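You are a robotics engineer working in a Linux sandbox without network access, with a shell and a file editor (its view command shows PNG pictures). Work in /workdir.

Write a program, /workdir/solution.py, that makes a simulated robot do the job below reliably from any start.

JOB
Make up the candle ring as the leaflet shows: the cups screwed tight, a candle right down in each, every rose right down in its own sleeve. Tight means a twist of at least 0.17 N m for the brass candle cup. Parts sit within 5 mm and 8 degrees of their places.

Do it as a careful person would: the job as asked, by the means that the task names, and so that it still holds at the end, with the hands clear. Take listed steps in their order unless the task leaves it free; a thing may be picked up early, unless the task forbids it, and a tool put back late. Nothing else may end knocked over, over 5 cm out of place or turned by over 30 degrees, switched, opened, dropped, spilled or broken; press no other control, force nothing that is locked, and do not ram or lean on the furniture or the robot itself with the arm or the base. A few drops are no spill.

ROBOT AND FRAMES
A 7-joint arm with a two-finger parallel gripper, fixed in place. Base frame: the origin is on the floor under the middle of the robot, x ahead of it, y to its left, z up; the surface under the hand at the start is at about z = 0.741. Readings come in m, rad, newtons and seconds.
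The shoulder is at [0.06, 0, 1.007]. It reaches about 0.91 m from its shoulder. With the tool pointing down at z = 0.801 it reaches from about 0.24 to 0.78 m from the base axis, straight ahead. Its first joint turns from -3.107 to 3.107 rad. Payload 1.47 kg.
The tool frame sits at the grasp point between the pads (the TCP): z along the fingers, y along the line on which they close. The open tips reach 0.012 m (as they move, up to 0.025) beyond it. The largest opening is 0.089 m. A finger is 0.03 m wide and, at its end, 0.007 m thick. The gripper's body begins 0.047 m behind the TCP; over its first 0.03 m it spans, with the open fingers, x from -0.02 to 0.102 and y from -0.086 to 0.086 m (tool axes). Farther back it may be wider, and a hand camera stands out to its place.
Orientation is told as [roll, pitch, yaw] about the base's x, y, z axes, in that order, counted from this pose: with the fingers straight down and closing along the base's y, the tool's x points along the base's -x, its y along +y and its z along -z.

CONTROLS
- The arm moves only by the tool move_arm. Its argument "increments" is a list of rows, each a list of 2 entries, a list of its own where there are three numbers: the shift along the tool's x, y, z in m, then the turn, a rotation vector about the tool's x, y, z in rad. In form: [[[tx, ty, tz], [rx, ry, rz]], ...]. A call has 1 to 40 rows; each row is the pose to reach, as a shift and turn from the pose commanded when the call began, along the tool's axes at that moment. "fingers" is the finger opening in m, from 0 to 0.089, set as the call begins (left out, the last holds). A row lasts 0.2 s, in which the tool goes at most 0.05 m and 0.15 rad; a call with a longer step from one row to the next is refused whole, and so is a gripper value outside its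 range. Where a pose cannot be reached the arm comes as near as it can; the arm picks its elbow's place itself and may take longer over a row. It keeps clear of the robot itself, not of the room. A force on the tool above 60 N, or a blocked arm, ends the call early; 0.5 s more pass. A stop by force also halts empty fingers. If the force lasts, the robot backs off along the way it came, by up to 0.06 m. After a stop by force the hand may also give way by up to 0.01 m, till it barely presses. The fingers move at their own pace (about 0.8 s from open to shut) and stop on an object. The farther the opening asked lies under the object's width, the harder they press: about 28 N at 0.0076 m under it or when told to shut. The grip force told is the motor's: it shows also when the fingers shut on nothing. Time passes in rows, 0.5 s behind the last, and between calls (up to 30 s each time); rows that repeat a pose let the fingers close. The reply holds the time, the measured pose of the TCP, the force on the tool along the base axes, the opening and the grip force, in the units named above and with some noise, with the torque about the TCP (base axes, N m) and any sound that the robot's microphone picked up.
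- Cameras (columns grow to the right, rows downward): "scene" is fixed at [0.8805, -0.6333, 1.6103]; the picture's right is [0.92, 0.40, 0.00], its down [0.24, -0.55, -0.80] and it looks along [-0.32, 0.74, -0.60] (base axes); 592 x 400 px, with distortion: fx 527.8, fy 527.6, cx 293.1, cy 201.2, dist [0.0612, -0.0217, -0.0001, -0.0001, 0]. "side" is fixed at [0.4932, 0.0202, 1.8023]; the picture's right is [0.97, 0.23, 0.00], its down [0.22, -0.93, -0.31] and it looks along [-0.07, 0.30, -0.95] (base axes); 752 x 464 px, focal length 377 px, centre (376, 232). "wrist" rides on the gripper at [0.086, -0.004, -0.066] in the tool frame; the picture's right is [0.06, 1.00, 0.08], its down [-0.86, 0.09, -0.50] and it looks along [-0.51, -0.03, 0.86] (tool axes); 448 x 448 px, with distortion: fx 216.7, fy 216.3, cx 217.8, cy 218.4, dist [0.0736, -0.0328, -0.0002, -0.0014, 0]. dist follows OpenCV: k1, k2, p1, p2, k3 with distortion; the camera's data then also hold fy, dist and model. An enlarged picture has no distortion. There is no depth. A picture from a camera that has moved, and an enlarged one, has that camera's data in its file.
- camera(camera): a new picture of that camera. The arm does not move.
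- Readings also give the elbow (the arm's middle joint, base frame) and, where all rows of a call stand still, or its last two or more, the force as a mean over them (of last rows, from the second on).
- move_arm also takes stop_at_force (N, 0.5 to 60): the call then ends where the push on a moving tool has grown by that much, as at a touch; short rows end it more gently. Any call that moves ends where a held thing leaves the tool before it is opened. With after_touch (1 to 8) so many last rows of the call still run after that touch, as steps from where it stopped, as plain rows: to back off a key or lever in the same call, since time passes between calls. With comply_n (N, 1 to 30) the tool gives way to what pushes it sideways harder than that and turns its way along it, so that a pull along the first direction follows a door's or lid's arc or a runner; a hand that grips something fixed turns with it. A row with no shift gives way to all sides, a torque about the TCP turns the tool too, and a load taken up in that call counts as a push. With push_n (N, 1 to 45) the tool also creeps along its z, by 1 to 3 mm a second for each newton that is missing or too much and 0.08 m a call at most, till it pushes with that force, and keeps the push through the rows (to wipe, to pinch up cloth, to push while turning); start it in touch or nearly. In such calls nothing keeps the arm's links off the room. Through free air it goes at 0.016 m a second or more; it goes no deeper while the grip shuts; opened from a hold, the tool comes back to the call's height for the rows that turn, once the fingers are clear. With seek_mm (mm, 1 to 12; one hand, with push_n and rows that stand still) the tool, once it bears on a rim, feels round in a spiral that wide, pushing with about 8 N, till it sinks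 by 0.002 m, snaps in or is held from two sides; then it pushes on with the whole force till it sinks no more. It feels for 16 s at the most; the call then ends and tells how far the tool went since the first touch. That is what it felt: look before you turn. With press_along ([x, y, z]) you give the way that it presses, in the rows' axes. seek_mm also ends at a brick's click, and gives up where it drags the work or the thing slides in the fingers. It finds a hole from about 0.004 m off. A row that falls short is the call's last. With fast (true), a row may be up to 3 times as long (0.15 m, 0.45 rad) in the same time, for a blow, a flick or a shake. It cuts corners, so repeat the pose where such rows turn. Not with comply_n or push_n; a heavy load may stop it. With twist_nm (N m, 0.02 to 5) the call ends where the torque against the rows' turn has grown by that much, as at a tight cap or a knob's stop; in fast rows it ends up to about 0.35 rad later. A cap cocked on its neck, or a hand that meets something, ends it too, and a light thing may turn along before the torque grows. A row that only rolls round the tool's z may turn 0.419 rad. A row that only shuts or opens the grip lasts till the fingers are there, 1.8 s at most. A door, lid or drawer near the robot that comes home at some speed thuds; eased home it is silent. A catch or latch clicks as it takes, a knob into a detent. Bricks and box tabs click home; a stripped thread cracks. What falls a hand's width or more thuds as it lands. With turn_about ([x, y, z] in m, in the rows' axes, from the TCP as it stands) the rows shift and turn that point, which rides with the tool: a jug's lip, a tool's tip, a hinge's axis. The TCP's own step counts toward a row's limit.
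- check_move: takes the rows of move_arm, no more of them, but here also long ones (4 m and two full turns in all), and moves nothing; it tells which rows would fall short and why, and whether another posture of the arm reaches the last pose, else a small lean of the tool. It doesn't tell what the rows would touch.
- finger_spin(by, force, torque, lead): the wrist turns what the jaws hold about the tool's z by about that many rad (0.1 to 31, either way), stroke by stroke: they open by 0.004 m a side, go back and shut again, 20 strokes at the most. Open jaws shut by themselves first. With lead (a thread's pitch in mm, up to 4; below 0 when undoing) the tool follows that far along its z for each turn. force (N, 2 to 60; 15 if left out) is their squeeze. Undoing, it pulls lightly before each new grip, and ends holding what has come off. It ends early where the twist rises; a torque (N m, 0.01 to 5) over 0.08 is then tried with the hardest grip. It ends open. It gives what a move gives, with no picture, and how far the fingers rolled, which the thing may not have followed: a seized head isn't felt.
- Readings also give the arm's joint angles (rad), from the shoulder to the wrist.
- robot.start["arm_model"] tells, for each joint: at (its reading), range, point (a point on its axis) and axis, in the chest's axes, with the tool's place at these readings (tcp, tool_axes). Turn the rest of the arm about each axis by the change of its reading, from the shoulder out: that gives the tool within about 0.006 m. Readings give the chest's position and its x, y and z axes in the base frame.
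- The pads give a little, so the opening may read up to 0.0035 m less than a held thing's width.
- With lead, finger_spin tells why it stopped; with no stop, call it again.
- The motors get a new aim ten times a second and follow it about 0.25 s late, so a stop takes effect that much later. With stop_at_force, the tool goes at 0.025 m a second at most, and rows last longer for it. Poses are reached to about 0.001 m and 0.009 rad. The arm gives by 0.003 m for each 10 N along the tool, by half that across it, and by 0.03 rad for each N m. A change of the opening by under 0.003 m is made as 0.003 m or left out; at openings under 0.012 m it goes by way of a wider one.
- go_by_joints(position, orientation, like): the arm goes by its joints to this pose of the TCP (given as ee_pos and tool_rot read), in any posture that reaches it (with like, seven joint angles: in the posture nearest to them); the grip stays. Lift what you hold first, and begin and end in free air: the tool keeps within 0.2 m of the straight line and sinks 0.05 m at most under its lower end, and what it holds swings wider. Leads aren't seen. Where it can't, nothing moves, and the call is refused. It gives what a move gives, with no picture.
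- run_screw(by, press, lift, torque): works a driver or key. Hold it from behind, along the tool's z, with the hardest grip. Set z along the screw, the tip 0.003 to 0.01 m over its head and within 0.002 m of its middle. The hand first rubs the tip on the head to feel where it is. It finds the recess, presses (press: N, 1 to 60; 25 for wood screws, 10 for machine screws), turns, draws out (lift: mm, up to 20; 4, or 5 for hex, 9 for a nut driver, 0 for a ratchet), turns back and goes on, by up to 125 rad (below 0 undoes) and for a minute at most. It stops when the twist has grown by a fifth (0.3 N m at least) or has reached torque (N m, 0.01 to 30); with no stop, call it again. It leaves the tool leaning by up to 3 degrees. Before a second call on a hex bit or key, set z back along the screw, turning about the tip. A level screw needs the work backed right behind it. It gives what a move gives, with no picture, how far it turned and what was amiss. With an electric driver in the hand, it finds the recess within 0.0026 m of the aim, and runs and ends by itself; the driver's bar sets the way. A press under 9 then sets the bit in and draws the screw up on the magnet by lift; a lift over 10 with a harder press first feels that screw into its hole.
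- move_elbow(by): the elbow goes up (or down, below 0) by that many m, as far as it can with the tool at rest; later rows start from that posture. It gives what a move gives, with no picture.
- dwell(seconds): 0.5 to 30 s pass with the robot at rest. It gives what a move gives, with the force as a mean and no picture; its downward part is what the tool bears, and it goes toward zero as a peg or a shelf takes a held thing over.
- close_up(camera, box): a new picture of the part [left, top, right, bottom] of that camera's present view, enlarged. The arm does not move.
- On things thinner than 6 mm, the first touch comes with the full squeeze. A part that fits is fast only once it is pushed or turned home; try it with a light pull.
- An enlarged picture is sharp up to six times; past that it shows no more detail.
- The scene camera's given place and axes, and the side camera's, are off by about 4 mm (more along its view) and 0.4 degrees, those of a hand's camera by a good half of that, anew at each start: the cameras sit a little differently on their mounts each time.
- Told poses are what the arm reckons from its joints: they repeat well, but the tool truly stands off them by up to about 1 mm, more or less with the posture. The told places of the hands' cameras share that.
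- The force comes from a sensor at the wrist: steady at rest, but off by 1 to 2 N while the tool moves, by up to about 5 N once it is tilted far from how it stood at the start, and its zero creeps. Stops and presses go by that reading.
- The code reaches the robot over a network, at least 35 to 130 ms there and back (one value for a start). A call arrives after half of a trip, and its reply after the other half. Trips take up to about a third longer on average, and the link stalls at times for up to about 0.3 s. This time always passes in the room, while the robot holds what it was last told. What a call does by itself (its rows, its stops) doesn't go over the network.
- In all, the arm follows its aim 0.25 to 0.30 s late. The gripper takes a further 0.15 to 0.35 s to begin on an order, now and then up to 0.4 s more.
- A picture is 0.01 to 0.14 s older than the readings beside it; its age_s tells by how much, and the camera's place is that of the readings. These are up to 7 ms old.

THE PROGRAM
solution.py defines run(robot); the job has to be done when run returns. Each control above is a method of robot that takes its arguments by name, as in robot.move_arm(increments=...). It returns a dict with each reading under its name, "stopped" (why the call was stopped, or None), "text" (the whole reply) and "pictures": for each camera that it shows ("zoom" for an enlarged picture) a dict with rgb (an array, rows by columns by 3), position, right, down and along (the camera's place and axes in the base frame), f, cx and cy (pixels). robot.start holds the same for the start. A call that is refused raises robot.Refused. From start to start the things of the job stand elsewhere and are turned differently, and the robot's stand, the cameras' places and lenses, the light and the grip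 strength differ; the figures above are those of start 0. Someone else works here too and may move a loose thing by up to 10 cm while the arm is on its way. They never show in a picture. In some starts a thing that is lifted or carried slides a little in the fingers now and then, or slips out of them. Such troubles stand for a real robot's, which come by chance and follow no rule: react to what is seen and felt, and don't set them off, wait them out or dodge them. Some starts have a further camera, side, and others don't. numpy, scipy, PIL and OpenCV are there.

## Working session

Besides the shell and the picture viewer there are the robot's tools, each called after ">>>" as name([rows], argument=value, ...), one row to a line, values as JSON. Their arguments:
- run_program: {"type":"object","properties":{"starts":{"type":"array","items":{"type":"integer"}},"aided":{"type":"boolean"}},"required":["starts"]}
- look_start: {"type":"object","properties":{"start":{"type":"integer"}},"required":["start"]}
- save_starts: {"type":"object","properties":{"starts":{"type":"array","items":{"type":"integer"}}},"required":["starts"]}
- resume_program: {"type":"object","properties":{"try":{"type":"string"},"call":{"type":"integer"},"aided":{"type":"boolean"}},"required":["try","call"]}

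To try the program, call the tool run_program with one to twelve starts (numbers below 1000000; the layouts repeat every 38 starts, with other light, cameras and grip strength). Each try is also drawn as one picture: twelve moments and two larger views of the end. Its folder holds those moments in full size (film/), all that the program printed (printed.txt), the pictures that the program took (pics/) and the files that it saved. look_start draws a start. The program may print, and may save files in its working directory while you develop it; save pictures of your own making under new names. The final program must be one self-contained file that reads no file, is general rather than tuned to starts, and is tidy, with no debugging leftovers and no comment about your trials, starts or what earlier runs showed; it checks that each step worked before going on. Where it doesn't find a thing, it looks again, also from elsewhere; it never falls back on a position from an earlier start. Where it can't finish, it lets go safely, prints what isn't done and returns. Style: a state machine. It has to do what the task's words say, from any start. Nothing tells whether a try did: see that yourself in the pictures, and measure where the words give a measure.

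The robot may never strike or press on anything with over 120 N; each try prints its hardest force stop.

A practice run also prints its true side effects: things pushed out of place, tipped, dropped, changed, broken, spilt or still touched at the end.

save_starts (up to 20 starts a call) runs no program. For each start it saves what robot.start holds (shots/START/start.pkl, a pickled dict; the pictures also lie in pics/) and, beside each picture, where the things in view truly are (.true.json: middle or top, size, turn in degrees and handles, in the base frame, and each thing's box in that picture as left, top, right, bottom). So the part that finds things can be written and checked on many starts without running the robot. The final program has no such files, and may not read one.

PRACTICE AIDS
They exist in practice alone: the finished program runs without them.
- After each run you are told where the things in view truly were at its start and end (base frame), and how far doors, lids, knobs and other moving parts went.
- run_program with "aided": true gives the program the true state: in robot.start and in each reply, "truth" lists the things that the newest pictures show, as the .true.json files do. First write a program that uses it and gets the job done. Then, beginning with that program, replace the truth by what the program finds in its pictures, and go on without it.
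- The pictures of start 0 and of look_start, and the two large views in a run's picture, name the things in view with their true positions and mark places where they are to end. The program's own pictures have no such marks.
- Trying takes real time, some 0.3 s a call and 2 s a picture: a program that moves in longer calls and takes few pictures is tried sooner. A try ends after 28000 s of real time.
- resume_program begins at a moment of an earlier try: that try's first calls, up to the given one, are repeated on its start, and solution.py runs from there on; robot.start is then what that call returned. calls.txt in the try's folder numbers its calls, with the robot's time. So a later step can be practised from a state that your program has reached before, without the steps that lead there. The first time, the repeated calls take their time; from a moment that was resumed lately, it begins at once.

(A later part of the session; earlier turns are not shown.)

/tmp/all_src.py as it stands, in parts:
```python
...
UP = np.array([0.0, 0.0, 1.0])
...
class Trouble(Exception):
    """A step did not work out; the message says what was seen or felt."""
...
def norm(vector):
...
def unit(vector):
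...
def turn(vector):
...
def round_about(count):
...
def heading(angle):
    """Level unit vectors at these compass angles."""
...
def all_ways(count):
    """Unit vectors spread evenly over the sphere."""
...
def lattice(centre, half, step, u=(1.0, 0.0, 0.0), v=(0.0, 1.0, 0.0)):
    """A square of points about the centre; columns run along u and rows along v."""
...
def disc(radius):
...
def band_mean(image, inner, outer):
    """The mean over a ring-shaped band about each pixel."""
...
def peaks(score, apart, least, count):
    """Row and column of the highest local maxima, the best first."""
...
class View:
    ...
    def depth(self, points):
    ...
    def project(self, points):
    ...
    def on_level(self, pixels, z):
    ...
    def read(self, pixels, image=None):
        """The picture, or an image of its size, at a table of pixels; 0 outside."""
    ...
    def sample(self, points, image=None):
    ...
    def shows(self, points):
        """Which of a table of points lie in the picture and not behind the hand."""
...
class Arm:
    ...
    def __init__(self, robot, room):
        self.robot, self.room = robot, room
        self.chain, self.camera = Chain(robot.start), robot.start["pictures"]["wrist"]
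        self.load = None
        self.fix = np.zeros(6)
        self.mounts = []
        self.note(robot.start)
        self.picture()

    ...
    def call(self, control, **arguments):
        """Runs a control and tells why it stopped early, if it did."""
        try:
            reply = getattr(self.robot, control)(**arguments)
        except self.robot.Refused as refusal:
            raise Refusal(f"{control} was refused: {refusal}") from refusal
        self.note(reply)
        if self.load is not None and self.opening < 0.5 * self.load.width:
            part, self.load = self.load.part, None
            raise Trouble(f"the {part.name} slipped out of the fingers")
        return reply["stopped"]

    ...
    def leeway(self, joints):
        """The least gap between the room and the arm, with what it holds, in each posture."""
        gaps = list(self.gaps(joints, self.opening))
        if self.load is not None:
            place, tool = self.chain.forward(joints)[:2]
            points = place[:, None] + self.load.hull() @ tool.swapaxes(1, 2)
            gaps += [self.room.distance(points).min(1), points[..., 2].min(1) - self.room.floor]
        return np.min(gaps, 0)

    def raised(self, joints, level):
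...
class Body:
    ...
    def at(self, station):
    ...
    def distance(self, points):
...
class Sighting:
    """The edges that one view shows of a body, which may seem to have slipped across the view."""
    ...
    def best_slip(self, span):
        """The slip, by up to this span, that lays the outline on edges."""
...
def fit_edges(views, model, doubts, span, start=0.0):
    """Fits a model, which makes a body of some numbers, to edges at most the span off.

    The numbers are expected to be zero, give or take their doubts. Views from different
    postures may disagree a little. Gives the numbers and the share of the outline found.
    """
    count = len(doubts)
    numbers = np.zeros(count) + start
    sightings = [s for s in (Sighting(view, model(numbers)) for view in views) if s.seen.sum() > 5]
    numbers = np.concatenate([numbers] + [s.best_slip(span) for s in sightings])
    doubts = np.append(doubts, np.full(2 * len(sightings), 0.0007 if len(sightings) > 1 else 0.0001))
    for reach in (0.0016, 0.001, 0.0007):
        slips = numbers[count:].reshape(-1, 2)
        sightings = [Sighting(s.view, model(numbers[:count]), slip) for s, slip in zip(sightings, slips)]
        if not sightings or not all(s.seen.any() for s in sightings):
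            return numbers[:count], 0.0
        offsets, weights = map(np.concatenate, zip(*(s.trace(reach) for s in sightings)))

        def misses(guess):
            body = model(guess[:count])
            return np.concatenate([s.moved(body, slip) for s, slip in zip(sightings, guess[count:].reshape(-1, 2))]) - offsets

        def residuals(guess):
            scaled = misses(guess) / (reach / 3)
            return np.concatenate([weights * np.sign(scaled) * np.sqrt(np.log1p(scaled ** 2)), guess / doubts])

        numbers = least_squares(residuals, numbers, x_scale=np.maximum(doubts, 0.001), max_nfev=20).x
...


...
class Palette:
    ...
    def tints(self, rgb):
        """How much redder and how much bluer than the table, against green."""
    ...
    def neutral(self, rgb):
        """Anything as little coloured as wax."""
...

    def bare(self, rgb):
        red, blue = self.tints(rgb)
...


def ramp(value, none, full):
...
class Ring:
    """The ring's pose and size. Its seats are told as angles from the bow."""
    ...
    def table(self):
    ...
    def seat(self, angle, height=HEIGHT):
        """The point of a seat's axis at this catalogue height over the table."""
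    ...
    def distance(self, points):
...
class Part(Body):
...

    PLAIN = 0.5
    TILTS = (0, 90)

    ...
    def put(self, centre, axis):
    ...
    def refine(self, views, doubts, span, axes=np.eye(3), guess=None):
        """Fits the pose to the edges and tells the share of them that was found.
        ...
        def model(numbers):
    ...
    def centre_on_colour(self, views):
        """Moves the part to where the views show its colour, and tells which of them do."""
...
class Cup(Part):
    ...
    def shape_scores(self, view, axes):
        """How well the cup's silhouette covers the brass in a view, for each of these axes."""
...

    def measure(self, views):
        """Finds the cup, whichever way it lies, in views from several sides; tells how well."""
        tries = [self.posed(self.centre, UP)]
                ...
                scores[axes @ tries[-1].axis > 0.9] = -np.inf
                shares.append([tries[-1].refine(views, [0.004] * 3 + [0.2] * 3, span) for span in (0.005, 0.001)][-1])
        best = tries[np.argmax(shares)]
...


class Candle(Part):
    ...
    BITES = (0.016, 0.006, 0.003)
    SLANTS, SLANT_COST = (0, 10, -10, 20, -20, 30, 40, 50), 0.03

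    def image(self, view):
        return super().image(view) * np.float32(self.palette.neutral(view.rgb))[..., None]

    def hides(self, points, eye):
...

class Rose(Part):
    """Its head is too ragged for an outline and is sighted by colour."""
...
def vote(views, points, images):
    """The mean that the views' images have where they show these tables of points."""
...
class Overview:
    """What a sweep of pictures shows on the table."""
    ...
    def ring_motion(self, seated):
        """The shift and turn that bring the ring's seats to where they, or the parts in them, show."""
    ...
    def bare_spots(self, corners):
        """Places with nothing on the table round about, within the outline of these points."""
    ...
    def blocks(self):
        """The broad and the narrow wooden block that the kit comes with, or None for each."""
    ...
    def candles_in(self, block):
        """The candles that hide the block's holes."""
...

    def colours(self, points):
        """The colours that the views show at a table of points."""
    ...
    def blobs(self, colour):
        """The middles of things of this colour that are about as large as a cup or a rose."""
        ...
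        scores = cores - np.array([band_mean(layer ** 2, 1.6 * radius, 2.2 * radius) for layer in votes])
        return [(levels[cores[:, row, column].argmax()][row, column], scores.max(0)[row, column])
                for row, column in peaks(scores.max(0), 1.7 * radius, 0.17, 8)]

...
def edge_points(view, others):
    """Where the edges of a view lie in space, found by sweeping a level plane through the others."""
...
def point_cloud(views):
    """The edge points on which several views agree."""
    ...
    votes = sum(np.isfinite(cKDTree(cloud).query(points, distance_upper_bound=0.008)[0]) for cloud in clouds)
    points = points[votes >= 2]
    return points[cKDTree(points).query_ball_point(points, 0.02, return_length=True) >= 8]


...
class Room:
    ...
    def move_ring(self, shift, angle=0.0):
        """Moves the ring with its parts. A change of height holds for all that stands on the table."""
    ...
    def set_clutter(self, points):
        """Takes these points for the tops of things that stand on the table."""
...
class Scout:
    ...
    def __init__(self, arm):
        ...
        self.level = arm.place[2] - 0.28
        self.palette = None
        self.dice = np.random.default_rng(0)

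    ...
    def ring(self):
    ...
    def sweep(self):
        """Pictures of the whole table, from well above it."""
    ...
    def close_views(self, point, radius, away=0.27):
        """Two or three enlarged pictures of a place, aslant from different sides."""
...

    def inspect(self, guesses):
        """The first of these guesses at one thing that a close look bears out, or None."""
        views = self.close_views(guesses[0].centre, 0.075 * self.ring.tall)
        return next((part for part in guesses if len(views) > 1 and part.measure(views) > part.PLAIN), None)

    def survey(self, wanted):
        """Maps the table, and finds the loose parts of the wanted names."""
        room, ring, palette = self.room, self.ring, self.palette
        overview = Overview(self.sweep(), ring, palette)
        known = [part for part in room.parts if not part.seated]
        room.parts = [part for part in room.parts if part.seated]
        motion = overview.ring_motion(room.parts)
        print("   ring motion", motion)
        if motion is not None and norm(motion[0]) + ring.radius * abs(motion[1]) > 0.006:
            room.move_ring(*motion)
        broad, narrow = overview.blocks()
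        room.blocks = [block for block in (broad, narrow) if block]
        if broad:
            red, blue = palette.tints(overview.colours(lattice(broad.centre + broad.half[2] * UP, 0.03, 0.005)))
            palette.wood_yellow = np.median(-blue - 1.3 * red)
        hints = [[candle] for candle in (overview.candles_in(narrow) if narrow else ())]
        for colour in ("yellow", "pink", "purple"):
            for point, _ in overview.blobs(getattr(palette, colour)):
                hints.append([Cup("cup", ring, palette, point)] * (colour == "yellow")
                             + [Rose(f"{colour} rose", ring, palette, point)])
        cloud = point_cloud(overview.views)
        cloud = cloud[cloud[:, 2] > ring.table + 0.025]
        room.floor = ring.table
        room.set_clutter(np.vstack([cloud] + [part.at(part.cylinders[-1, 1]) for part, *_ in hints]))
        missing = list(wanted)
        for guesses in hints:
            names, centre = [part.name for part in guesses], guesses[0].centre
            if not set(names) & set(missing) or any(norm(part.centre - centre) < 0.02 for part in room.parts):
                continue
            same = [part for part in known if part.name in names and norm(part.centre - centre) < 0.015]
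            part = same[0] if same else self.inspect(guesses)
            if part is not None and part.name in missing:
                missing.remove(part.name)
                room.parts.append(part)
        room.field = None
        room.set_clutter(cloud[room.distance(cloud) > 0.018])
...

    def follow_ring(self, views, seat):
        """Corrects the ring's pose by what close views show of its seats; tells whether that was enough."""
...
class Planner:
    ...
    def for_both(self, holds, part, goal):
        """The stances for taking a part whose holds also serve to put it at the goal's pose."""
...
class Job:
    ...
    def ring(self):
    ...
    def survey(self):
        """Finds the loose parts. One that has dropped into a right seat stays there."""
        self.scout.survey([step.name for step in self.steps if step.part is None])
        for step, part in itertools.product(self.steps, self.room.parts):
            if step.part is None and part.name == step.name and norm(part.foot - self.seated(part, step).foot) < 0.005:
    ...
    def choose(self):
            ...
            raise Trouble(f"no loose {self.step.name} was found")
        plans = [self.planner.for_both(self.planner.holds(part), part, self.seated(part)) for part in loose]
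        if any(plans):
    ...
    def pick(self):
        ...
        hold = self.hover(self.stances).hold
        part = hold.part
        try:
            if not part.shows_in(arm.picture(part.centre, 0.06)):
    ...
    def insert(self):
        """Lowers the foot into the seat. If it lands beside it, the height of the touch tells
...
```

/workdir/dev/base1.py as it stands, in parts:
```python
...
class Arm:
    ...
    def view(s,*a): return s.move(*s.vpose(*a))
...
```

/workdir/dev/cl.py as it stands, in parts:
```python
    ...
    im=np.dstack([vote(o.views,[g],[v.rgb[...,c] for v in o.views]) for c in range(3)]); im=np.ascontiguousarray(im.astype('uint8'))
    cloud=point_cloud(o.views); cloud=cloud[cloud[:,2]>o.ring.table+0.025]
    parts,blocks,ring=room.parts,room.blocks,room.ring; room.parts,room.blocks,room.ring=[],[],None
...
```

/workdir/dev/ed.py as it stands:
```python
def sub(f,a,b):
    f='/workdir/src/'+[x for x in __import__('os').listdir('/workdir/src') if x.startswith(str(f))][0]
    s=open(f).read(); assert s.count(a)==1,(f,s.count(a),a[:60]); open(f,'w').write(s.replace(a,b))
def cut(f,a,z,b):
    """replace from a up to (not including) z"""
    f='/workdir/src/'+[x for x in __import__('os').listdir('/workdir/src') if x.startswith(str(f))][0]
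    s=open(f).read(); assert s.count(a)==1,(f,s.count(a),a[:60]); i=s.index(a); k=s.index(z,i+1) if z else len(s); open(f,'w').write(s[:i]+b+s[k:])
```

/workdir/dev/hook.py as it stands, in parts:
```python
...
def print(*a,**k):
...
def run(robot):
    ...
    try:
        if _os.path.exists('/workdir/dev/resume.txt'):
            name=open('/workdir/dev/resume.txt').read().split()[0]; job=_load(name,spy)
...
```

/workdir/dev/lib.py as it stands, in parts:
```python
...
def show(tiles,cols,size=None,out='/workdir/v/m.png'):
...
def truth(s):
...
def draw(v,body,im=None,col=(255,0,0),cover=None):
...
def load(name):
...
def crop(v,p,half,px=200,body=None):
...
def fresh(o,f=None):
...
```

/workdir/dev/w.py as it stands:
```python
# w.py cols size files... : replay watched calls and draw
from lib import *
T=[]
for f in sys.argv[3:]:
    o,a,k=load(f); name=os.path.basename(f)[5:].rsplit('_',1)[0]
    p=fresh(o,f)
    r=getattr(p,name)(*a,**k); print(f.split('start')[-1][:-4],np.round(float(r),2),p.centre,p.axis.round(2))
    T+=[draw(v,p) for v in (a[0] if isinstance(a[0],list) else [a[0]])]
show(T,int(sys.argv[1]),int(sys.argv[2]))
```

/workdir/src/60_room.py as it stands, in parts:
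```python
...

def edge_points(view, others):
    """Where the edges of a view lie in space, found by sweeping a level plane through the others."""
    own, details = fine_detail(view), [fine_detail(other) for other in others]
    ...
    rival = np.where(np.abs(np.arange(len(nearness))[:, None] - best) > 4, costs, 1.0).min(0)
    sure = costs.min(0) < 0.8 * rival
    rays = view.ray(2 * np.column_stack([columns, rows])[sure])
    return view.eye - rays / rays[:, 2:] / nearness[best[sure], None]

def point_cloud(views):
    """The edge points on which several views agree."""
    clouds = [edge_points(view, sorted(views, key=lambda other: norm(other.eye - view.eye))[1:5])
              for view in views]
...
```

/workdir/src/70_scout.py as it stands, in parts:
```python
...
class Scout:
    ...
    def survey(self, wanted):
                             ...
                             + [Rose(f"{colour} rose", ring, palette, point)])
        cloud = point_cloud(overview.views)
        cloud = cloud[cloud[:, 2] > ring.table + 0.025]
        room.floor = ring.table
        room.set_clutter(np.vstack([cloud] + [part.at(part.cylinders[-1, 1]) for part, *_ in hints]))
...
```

View /workdir/v/m.png

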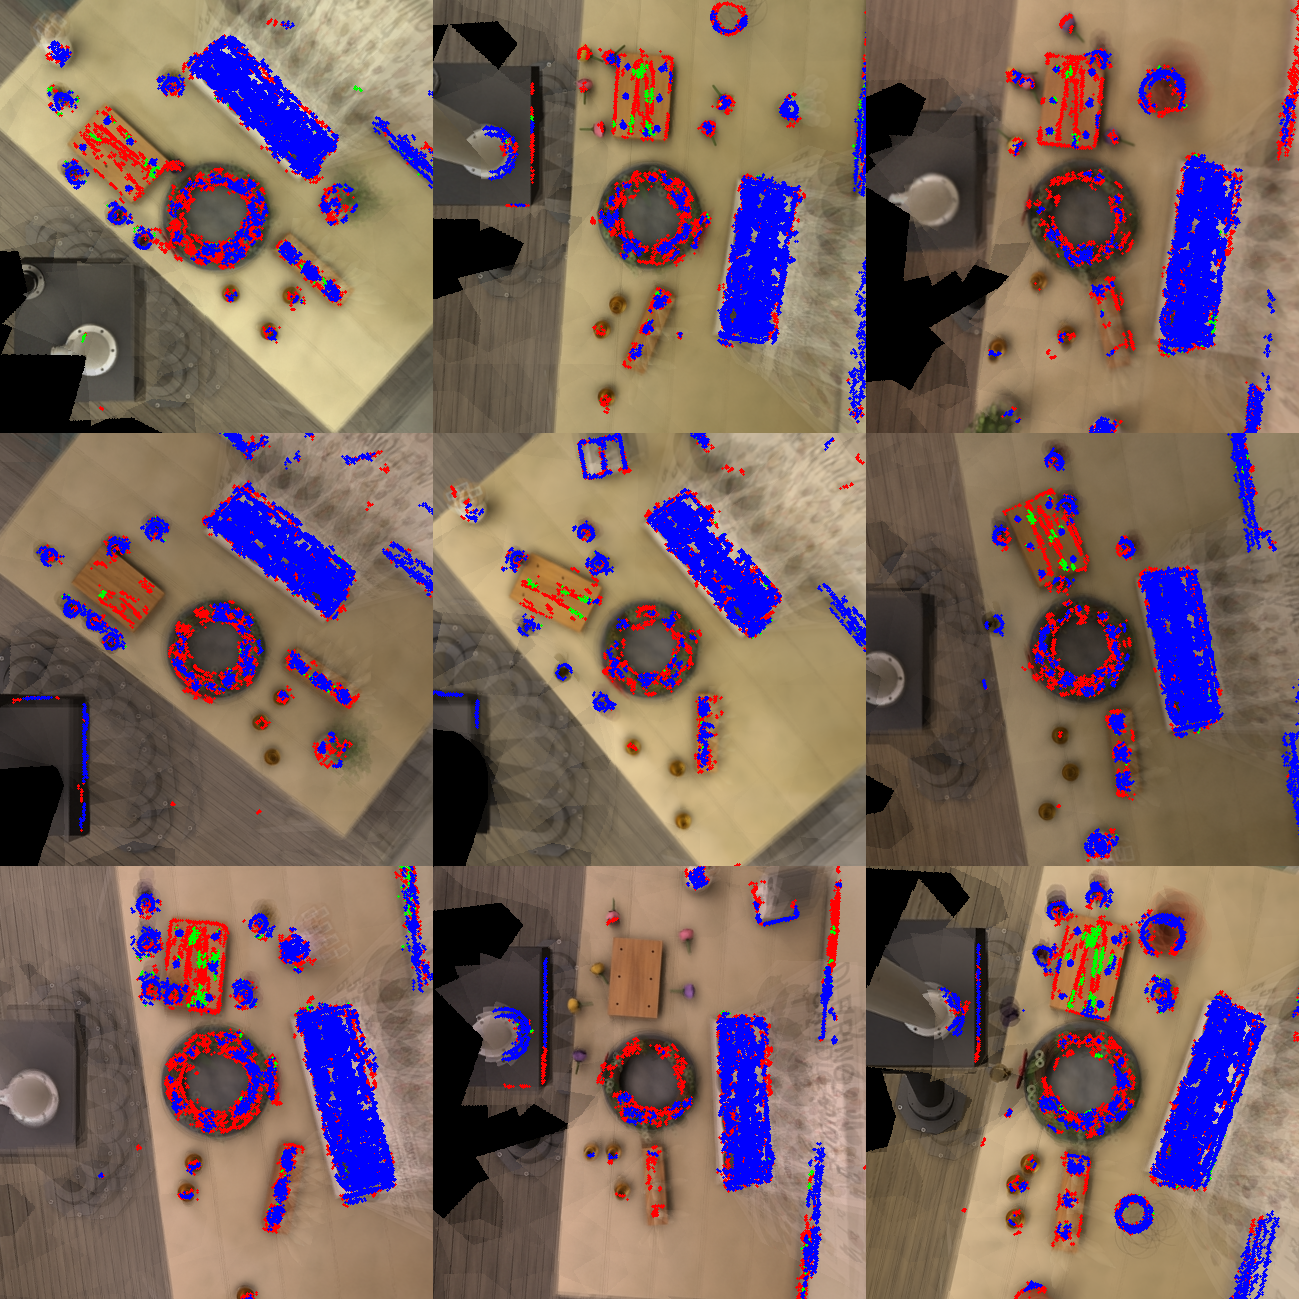

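```bash
cd /workdir/dev; cat > /tmp/e.py <<'E'
import sys; sys.path.insert(0,'/workdir/dev')
from ed import *
sub(60,"def edge_points(view, others):","def edge_points(view, others, table):")
sub(60,'''"""Where the edges of a view lie in space, found by sweeping a level plane through the others."""''','''"""The edges of a view that stand above the table, found by sweeping a level plane through the others."""''')
sub(60,"    sure = costs.min(0) < 0.8 * rival\n","""    heights = view.eye[2] - 1 / nearness - table
    flat = costs[np.argsort(np.abs(heights))[:3]].min(0)
    sure = (costs.min(0) < np.minimum(0.8 * rival, 0.6 * flat)) & (heights[best] > 0.025)
""")
sub(60,"def point_cloud(views):","def point_cloud(views, table):")
sub(60,"norm(other.eye - view.eye))[1:5])","norm(other.eye - view.eye))[1:5], table)")
sub(70,"""        cloud = point_cloud(overview.views)
        cloud = cloud[cloud[:, 2] > ring.table + 0.025]
""","""        cloud = point_cloud(overview.views, ring.table)
""")
E
python /tmp/e.py; sed -i 's/point_cloud(o.views)/point_cloud(o.views,o.ring.table)/' cl.py; python cl.py 022_start2 022_start7 018_start1 018_start11
```

```text
(no output)
```

View /workdir/v/m.png

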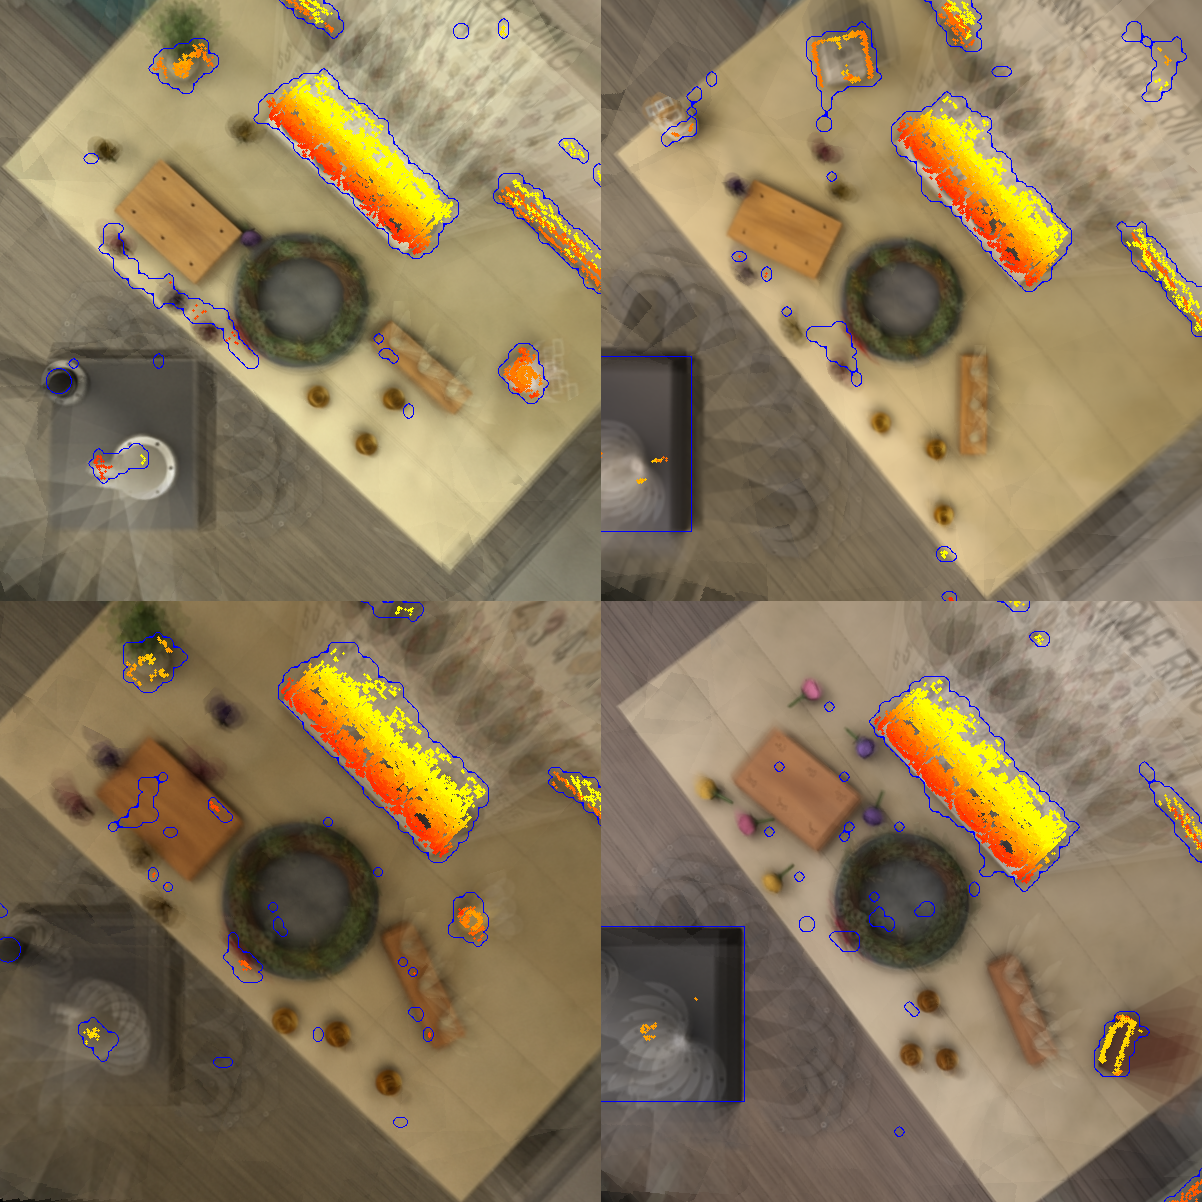

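```bash
cd /workdir/dev; cat > /tmp/e.py <<'E'
import sys; sys.path.insert(0,'/workdir/dev')
from ed import *
# fit_edges: views that lose the body no longer void the fit
cut(30,"    count = len(doubts)\n","        offsets, weights",'''    count = len(doubts)
    numbers = np.zeros(count) + start
    sightings = [s for s in (Sighting(view, model(numbers)) for view in views) if s.seen.sum() > 5]
    if not sightings:
        return numbers, 0.0
    numbers = np.concatenate([numbers] + [s.best_slip(span) for s in sightings])
    doubts = np.append(doubts, np.full(2 * len(sightings), 0.0007 if len(sightings) > 1 else 0.0001))
    for reach in (0.0016, 0.001, 0.0007):
        slips = numbers[count:].reshape(-1, 2)
        renewed = [Sighting(s.view, model(numbers[:count]), slip) for s, slip in zip(sightings, slips)]
        sightings = [new if new.seen.any() else old for new, old in zip(renewed, sightings)]
''')
cut(50,"    def measure(self, views):\n        return self.refine(views, [0.005","class Rose",'''    def edge_scores(self, views, images, centres, axes):
        """How well wax with an edge on either side shows in the views, for each of these poses."""
        stations, radii, slopes, weights = np.array(self.PROFILE).T[..., None]
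        total, count = 0.0, 1.0
        for view, image in zip(views, images):
            spine = centres[:, None] + axes[:, None] * (stations - self.CENTRE) * self.tall
            side, edges = unit(np.cross(axes, centres - view.eye))[:, None], []
            for way in (side, -side):
                rim, out = spine + way * radii * self.wide, 0.0022 * unit(way + slopes * axes[:, None])
                inner, outer = view.sample(rim - out, image), view.sample(rim + out, image)
                edges.append(np.tanh(norm((inner - outer)[..., :3]) / 0.15) * inner[..., 3])
            shown = view.shows(spine)
            total, count = total + np.minimum(*edges) * shown, count + shown
        return (total / count) @ weights[:, 0] / weights.clip(0).sum()

    def search(self, views, spread):
        """Tries poses ever closer about the best so far, and tells how well that one shows."""
        views = [view for view in views if view.shows(lattice(self.centre, 0.01, 0.01)).all()]
        blurred = [cv2.GaussianBlur(np.float32(view.rgb), (0, 0), 0.0008 * view.focal / view.depth(self.centre))
                   for view in views]
        images = [np.dstack([np.log(rgb + 10), np.float32(self.palette.wax(rgb))]) for rgb in blurred]
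        dice, poses = np.random.default_rng(0), np.array([[self.centre, self.axis]])
        for shrink in 0.62 ** np.arange(7):
            poses = poses[dice.integers(len(poses), size=1000)]
            middles = poses[:, 0] + poses[:, 1] * (dice.normal(0, 0.02 * shrink, (1000, 1)) - 0.012)
            axes = unit(poses[:, 1] + dice.normal(0, spread * shrink ** 1.5 + 0.01, (1000, 3))) * dice.choice([-1, 1, 1], (1000, 1))
            poses = np.stack([middles + 0.012 * axes + dice.normal(0, 0.003 * shrink ** 0.7, (1000, 3)), axes], 1)
            scores = self.edge_scores(views, images, poses[:, 0], axes) if views else np.zeros(1000)
            poses = poses[np.argsort(-scores)[:12]]
        self.put(*poses[0])
        return scores.max()

    def measure(self, views):
        tries = [copy.copy(self), copy.copy(self)]
        shares = [tries[0].refine(views, [0.005, 0.005, 0.001] + [0.02] * 3, 0.008)]
        if shares[0] < 0.85:
            tries[1].search(views, 0.15)
            shares.append(tries[1].refine(views, [0.003] * 3 + [0.05] * 3, 0.002))
        best = tries[np.argmax(shares)]
        self.put(best.centre, best.axis)
        return max(shares)


''')
sub(50,'''    SLANTS, SLANT_COST = (0, 10, -10, 20, -20, 30, 40, 50), 0.03
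''','''    SLANTS, SLANT_COST = (0, 10, -10, 20, -20, 30, 40, 50), 0.03
    PROFILE = ([(station, 0.0098 - 0.011 * station, 0.0, 1.0) for station in np.linspace(0.005, 0.1, 10)]
               + [(0.0, 0.004, -9.0, 1.0), (0.108, 0.0066, 0.4, 1.0), (0.113, 0.0045, 0.4, 1.0),
                  (-0.018, 0.0098, 0.0, -1.5), (0.13, 0.0086, 0.0, -1.5)])  # station, radius, slope, weight
''')
sub(40,'''    def bare(self''','''    def wax(self, rgb):
        return self.neutral(rgb) * ramp(rgb[..., 1] / self.light, 0.5, 0.75)

    def bare(self''')
sub(50,'''    def colours(self, points):''','''    def bars(self, view):
        """How much each pixel of a view looks like the middle of a candle."""
        rgb = np.float32(view.rgb)
        logs, best = np.log(rgb + 10), 0.0
        pixels = np.dstack(np.meshgrid(*map(np.arange, rgb.shape[1::-1])))
        radii = 0.0098 * self.ring.wide * view.focal / view.depth(view.on_level(pixels, self.ring.table + 0.04))
        for angle in round_about(24)[:12]:
            offsets = lattice(0.0, 8, 1) @ turn(UP * angle)
            kernel = offsets[..., 0] * np.exp(-offsets ** 2 @ [0.6, 0.03, 0.0])
            slopes = np.tanh(norm(cv2.filter2D(logs, -1, kernel / np.abs(kernel).sum())) / 0.07) * view.unmasked
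            aside = radii[..., None] * heading(angle)[:2]
            best = np.maximum(best, np.minimum(view.read(pixels + aside, slopes), view.read(pixels - aside, slopes)) - 0.5 * slopes)
        return best * cv2.erode(self.palette.wax(rgb), disc(2))

    def stray_candles(self):
        """Candles wherever they stand or lie, the plainest first."""
        images = [self.bars(view) for view in self.views]
        heights = np.arange(0.01, 0.16, 0.01)
        votes = np.array([vote(self.views, [self.grid + UP * height], images) for height in heights])
        candles = [Candle("candle", self.ring, self.palette, self.grid[row, column] + UP * heights[votes[:, row, column].argmax()])
                   for row, column in peaks(votes.max(0), 8, 0.15, 30)]
        scores = [candle.search(self.views, 3.0) for candle in candles]
        return [(candles[index], scores[index], index) for index in np.argsort(scores)[::-1]]

    def colours(self, points):''')
E
python /tmp/e.py; cat > t14.py <<'E'
from lib import *
def test(o,T):
    t=time.time(); R=o.stray_candles(); print('time',time.time()-t)
    for k,(c,sc,i) in enumerate(R):
        d=norm(T-c.at(0.0585*c.tall)).min()
        if k<7 or d<0.015: print('  ',k,i,round(sc,2),c.at(0.0585*c.tall).round(3),c.axis.round(2),'TRUE %.0f'%(d*1000) if d<0.02 else '')
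if __name__=='__main__':
    o,_,_=load('../runs/022_start7/w/0236_blocks_.pkl'); test(o,np.array([[0.657, 0.338, 0.731],[0.589, 0.333, 0.75],[0.624, 0.129, 0.74]]))
    for run,s in(('022_start7',7),('022_start2',2),('018_start11',11)):
        o,_,_=load(sorted(glob.glob(f'../runs/{run}/w/*blocks*'))[0]); test(o,np.array([t['centre'] for t in truth(s) if 'taper' in t['name']]))
E
python t14.py
```

```text
time 15.172401189804077
   0 5 0.75 [0.658 0.337 0.735] [-0.52  0.61 -0.59] TRUE 5
   1 9 0.75 [0.656 0.336 0.739] [-0.51  0.61 -0.61] TRUE 8
   2 10 0.7 [0.589 0.331 0.75 ] [-0.01  0.06  1.  ] TRUE 2
   3 23 0.59 [ 0.063 -0.002  0.71 ] [0.76 0.36 0.55] 
   4 17 0.57 [0.137 0.691 0.769] [ 0.73 -0.2   0.66] 
   5 20 0.56 [0.148 0.685 0.786] [-0.72  0.1  -0.69] 
   6 13 0.55 [0.615 0.622 0.691] [ 0.27 -0.78  0.57] 
time 14.718146324157715
   0 6 0.72 [0.734 0.123 0.754] [-0.03  0.03  1.  ] TRUE 6
   1 7 0.71 [0.733 0.056 0.753] [-0.03  0.02  1.  ] TRUE 5
   2 13 0.7 [0.734 0.188 0.759] [-0.01  0.02  1.  ] TRUE 11
   3 19 0.59 [0.133 0.698 0.756] [ 0.02 -0.57  0.82] 
   4 18 0.57 [0.148 0.685 0.785] [-0.71  0.08 -0.7 ] 
   5 14 0.56 [0.148 0.684 0.786] [-0.7   0.09 -0.71] 
   6 16 0.54 [0.617 0.62  0.689] [ 0.69 -0.63 -0.35] 
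time 15.953781366348267
   0 8 0.7 [0.672 0.153 0.8  ] [-0.02  0.01  1.  ] TRUE 4
   1 10 0.69 [0.56  0.251 0.806] [-0.03  0.01  1.  ] TRUE 10
   2 9 0.69 [0.616 0.202 0.799] [-0.01  0.02  1.  ] TRUE 3
   3 20 0.56 [0.839 0.186 0.804] [-0.61 -0.1   0.79] 
   4 13 0.51 [0.503 0.521 0.737] [-0.73  0.68 -0.03] 
   5 2 0.48 [0.332 0.712 0.785] [0.26 0.31 0.91] 
   6 11 0.47 [0.397 0.644 0.764] [-0.18  0.04 -0.98] 
time 15.06362247467041
   0 6 0.72 [ 0.752 -0.014  0.749] [-0.03  0.    1.  ] TRUE 9
   1 13 0.71 [0.695 0.12  0.744] [-0.02 -0.01  1.  ] TRUE 4
   2 16 0.7 [0.723 0.054 0.748] [-0.    0.01  1.  ] TRUE 8
   3 11 0.55 [0.609 0.543 0.811] [ 0.59 -0.79 -0.17] 
   4 9 0.52 [0.592 0.451 0.686] [-0.69  0.72 -0.02] 
   5 5 0.51 [0.593 0.449 0.691] [-0.66  0.74 -0.13] 
   6 7 0.51 [0.646 0.504 0.806] [-0.72  0.68 -0.15] 
```

```bash
cd /workdir/dev; cat > /tmp/a.py <<'E'
import sys; sys.path.insert(0,'/workdir/dev')
from lib import *
o,_,_=load('../runs/022_start7/w/0236_blocks_.pkl'); p=np.array([0.624, 0.129, 0.75])
c=Candle('candle',o.ring,o.palette,p); print(c.search(o.views,3.0),c.centre,c.axis)
I=[o.bars(v) for v in o.views]; H=np.arange(0.01,0.16,0.01)
votes=np.array([vote(o.views,[o.grid+UP*h],I) for h in H]).max(0)
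k=np.int32((p-o.grid[0,0])/o.STEP); print(votes[k[1]-3:k[1]+4,k[0]-3:k[0]+4].max())
T=[]
for v,im in zip(o.views,I):
    if v.shows(lattice(p,.02,.02)).all():
        a=crop(v,p,0.08,200); w=copy.copy(v); w.rgb=np.uint8(np.dstack([im]*3).clip(0,1)*255); r,b=o.palette.tints(a); T.append(np.vstack([a,crop(w,p,.08,200),np.dstack([128+r*1000,128+0*r,128+b*1000])]))
show(T,6); A=np.array(Image.open('/workdir/v/m.png')); show([A,votes[::-1]*400],1)
E
python /tmp/a.py
```

```text
0.49490752529639465 [0.6233 0.128  0.7492] [-0.0048 -0.0301  0.9995]
0.5031884
```

View /workdir/v/m.png

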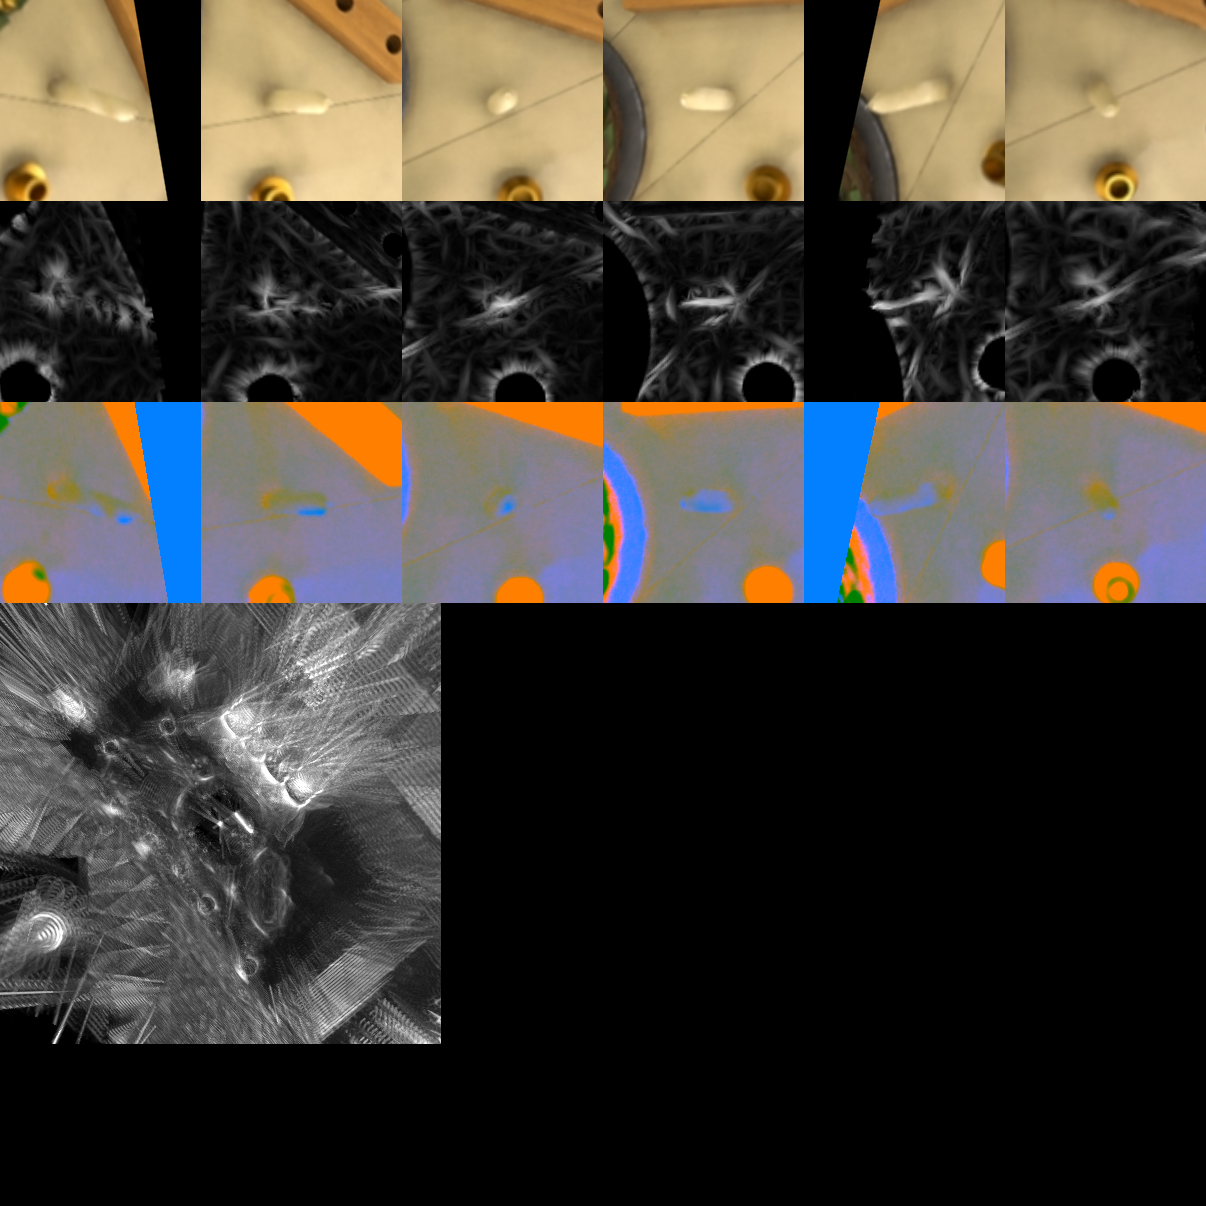

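```bash
cd /workdir/dev; cat > /tmp/e.py <<'E'
import sys; sys.path.insert(0,'/workdir/dev')
from ed import *
sub(50,'''                inner, outer = view.sample(rim - out, image), view.sample(rim + out, image)
                edges.append(np.tanh(norm((inner - outer)[..., :3]) / 0.15) * inner[..., 3])
            shown = view.shows(spine)
            total, count = total + np.minimum(*edges) * shown, count + shown
''','''                inner, outer = view.sample(rim - out, image), view.sample(rim + out, image)
                mottle = norm(inner - view.sample(rim - out + (centres[:, None] - spine) / 8, image))
                contrast = norm((inner - outer)[..., :3])
                edges.append(contrast ** 2 / (contrast ** 2 + mottle ** 2 + 0.04 ** 2) * inner[..., 3] * ramp(mottle, 0.4, 0.1))
            shown = view.shows(spine)
            total, count = total + np.sqrt(edges[0] * edges[1]) * shown, count + shown
''')
sub(50,"for row, column in peaks(votes.max(0), 8, 0.15, 30)]","for row, column in peaks(tops - band_mean(tops, 5, 12), 8, 0.05, 40)]")
sub(50,"""        candles = [Candle("candle", self.ring""","""        tops = np.sort(votes, 0)[-3:].mean(0)
        candles = [Candle("candle", self.ring""")
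E
python /tmp/e.py; python t14.py
```

```text
time 18.804173469543457
   0 3 0.7 [0.662 0.331 0.743] [-0.52  0.58 -0.63] TRUE 14
   1 2 0.7 [0.657 0.336 0.737] [-0.47  0.57 -0.68] TRUE 6
   2 0 0.69 [0.588 0.331 0.745] [-0.01 -0.02 -1.  ] TRUE 5
   3 13 0.62 [0.743 0.461 0.711] [-0.65  0.76 -0.03] 
   4 15 0.61 [0.493 0.778 0.681] [ 0.86  0.24 -0.44] 
   5 10 0.6 [0.624 0.128 0.735] [ 0.05 -0.08  1.  ] TRUE 5
   6 17 0.59 [0.094 0.002 0.732] [0.73 0.36 0.58] 
time 16.79207682609558
   0 1 0.7 [0.734 0.122 0.751] [-0.02  0.02  1.  ] TRUE 4
   1 0 0.68 [0.732 0.056 0.75 ] [ 0.   -0.02  1.  ] TRUE 2
   2 2 0.65 [0.734 0.191 0.748] [ 0.04 -0.04  1.  ] TRUE 1
   3 19 0.61 [0.737 0.477 0.695] [ 0.66 -0.38 -0.65] 
   4 4 0.61 [0.791 0.399 0.718] [-0.76  0.48  0.44] 
   5 36 0.59 [0.147 0.658 0.759] [-0.58  0.26 -0.78] 
   6 24 0.56 [ 0.088 -0.006  0.729] [0.66 0.54 0.52] 
time 16.883156061172485
   0 0 0.68 [0.561 0.252 0.796] [-0.01 -0.04  1.  ] TRUE 0
   1 1 0.67 [0.616 0.202 0.793] [-0.06  0.01  1.  ] TRUE 3
   2 2 0.64 [0.67  0.153 0.797] [ 0.01 -0.02  1.  ] TRUE 2
   3 21 0.57 [0.527 0.51  0.722] [-0.18 -0.41  0.89] 
   4 13 0.55 [0.374 0.649 0.731] [ 0.01  0.48 -0.87] 
   5 24 0.51 [ 0.943 -0.328  0.799] [-0.63  0.52  0.58] 
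   6 5 0.5 [0.457 0.593 0.701] [-0.5  -0.22  0.84] 
time 17.210973262786865
   0 0 0.68 [0.695 0.12  0.74 ] [-0.04 -0.    1.  ] TRUE 1
   1 2 0.66 [ 0.753 -0.014  0.744] [-0.08  0.    1.  ] TRUE 4
   2 1 0.64 [0.724 0.053 0.745] [-0.03  0.03  1.  ] TRUE 5
   3 32 0.61 [0.627 0.417 0.681] [-0.72  0.7   0.05] 
   4 29 0.54 [0.672 0.374 0.675] [ 0.7  -0.7  -0.13] 
   5 6 0.53 [0.573 0.489 0.64 ] [-0.56  0.18  0.81] 
   6 39 0.53 [0.531 0.546 0.641] [-0.19 -0.44  0.88] 
```

```bash
cd /workdir/dev; cat > /tmp/e.py <<'E'
import sys; sys.path.insert(0,'/workdir/dev')
from ed import *
cut(50,"    def stray_candles(self):","    def colours",'''    def stray_candles(self):
        """What may be candles, however they stand or lie, each with a score."""
        images, heights = [self.bars(view) for view in self.views], np.arange(0.01, 0.16, 0.01)
        votes = np.array([vote(self.views, [self.grid + UP * height], images) for height in heights])
        tops, scores = np.sort(votes, 0)[-3:].mean(0), {}
        for row, column in peaks(tops - band_mean(tops, 5, 12), 8, 0.05, 40):
            seed = self.grid[row, column] + UP * heights[votes[:, row, column].argmax()]
            candle = Candle("candle", self.ring, self.palette, seed)
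            scores[candle] = candle.search(self.views, 3.0) - ramp(self.ring.table - candle.bottom, 0.008, 0.04)
        return scores

''')
cut(70,"    def inspect(self","    def follow_ring",'''    def inspect(self, guesses):
        """The first of these guesses at one thing that a close look bears out, or None."""
        views = self.close_views(guesses[0].centre, guesses[0].SPAN * self.ring.tall)
        for view in views:
            self.cloud = self.cloud[~seen_through(view, self.palette, self.cloud)]
        return next((part for part in guesses if len(views) > 1 and part.measure(views) > part.PLAIN), None)

    def hints(self, overview, missing, last_place):
        """Yields lists of guesses at the things that the overview shows, while parts are missing."""
        room, ring, palette = self.room, self.ring, self.palette
        broad, narrow = overview.blocks()
        room.blocks = [block for block in (broad, narrow) if block]
        if broad:
            red, blue = palette.tints(overview.colours(lattice(broad.centre + broad.half[2] * UP, 0.03, 0.005)))
            palette.wood_yellow = np.median(-blue - 1.3 * red)
        hints = [[candle] for candle in (overview.candles_in(narrow) if narrow else ())]
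        for colour in ("yellow", "pink", "purple"):
            for point in overview.blobs(getattr(palette, colour)):
                hints.append([Cup("cup", ring, palette, point)] * (colour == "yellow")
                             + [Rose(f"{colour} rose", ring, palette, point)])
        room.set_clutter(np.vstack([self.cloud] + [part.at(part.cylinders[-1, 1]) for part, *_ in hints]))
        yield from hints
        scores = overview.stray_candles() if "candle" in missing else {}
        for candle in scores:
            scores[candle] -= 0.5 * norm((candle.centre - last_place)[:2])
        for _ in range(min(len(scores), 6 + len(missing))):
            best = max(scores, key=lambda candle: scores[candle] - any(
                part.distance(candle.centre) < 0.01 for part in room.parts))
            del scores[best]
            yield [best]

    def survey(self, wanted, last_place):
        """Maps the table, and finds the loose parts of the wanted names.

        One that has gone astray is sought first near the place where a part was last handled.
        """
        room, ring = self.room, self.ring
        overview = Overview(self.sweep(), ring, self.palette)
        known = [part for part in room.parts if not part.seated]
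        room.parts = [part for part in room.parts if part.seated]
        motion = overview.ring_motion(room.parts)
        print("   ring motion", motion)
        if motion is not None and norm(motion[0]) + ring.radius * abs(motion[1]) > 0.006:
            room.move_ring(*motion)
        room.floor, self.cloud = ring.table, point_cloud(overview.views, ring.table)
        missing = list(wanted)
        for guesses in self.hints(overview, missing, last_place):
            names, centre = [part.name for part in guesses], guesses[0].centre
            if not set(names) & set(missing) or any(norm(part.centre - centre) < 0.02 for part in room.parts):
                continue
            same = [part for part in known if part.name in names and norm(part.centre - centre) < 0.015]
            part = same[0] if same else self.inspect(guesses)
            if part and part.name in missing and all(other.distance(part.centre) > 0 for other in room.parts):
                missing.remove(part.name)
                room.parts.append(part)
        room.field = None
        room.set_clutter(crowded(self.cloud[room.distance(self.cloud) > 0.018]))
        room.tabletop += [thing.centre for thing in room.parts + room.blocks] + list(ring.seat(Ring.SLEEVES))
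        room.spots = list(overview.bare_spots(np.array(room.tabletop)))

''')
sub(70,"        self.palette = None\n","        self.palette = self.cloud = None\n")
sub(50,"""        return [(levels[cores[:, row, column].argmax()][row, column], scores.max(0)[row, column])
""","""        return [levels[cores[:, row, column].argmax()][row, column]
""")
sub(50,"    PLAIN = 0.5\n","    PLAIN, SPAN = 0.5, 0.075\n")
sub(50,"    PROFILE = (","    SPAN = 0.09\n    PROFILE = (")
sub(60,'''    points = points[votes >= 2]
    return points[cKDTree(points).query_ball_point(points, 0.02, return_length=True) >= 8]
''','''    return crowded(points[votes >= 2])


def crowded(points):
    return points[cKDTree(points).query_ball_point(points, 0.02, return_length=True) >= 8]


def seen_through(view, palette, points):
    """Which of the points lie where a view shows nothing but the bare table."""
    blank = np.uint8(palette.bare(view.rgb)) * (cv2.Canny(view.rgb, 25, 50) == 0) * view.unmasked
    return ndimage.map_coordinates(cv2.erode(blank, disc(12)), view.project(points).T[::-1], order=0) > 0
''')
sub(90,"""        self.scout.survey([step.name for step in self.steps if step.part is None])
""","""        self.scout.survey([step.name for step in self.steps if step.part is None], self.arm.last_held)
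""")
sub(20,"        self.load = None\n","        self.load, self.last_held = None, np.array(robot.start[\"ee_pos\"])\n")
sub(20,"""        if self.load is not None and self.opening < 0.5 * self.load.width:
            part, self.load = self.load.part, None
            raise Trouble(f"the {part.name} slipped out of the fingers")
""","""        if self.load is not None:
            self.last_held = self.place
            if self.opening < 0.5 * self.load.width:
                part, self.load = self.load.part, None
                raise Trouble(f"the {part.name} slipped out of the fingers")
""")
sub(90,"""        part = hold.part
        try:""","""        part, arm.last_held = hold.part, hold.part.centre
        try:""")
sub(90,"""        plans = [self.planner.for_both(""","""        loose = [part for part in loose if self.ring.distance(part.centre) < 0.025 < part.bottom - self.ring.table] or loose
        plans = [self.planner.for_both(""")
sub(50,"for span in (0.005, 0.001)][-1])","for span in (0.005, 0.002, 0.001)][-1])")
E
python /tmp/e.py; python w.py 3 300 ../runs/020_start11/w/0429_measure_cup.pkl ../runs/022_start7/w/0248_measure_yellowrose.pkl
cat > /tmp/a.py <<'E'
import sys; sys.path.insert(0,'/workdir/dev')
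from lib import *
f='../runs/020_start11/w/0429_measure_cup.pkl'; o,(V,),_=load(f); c=fresh(o,f); print(c.centre, len(c.centre_on_colour(V)), c.centre)
A=all_ways(1200); S=sum(c.shape_scores(v,A) for v in V); t=unit([.37,.87,-.32]); print(S.max(),A[S.argmax()],S[(A@t).argmax()])
c.put(np.array([0.6102,-0.0382,0.6856]),t); S=sum(c.shape_scores(v,A) for v in V); print(S.max(),A[S.argmax()],S[(A@t).argmax()])
show([draw(v,c) for v in V]+[c.colour(v.rgb)*255 for v in V],3,400)
E
python /tmp/a.py
```

```text
11/w/0429_measure_cup 0.55 [ 0.6101 -0.0409  0.6839] [ 0.43  0.77 -0.47]
7/w/0248_measure_yellowrose 1.0 [0.538  0.4936 0.7073] [ 0.75 -0.54  0.37]
[ 0.61   -0.035   0.6865] 3 [ 0.608  -0.041   0.6879]
578.851 [-0.4321 -0.7992  0.4178] 542.05383
604.6364 [ 0.3844  0.8377 -0.3878] 601.86633
```

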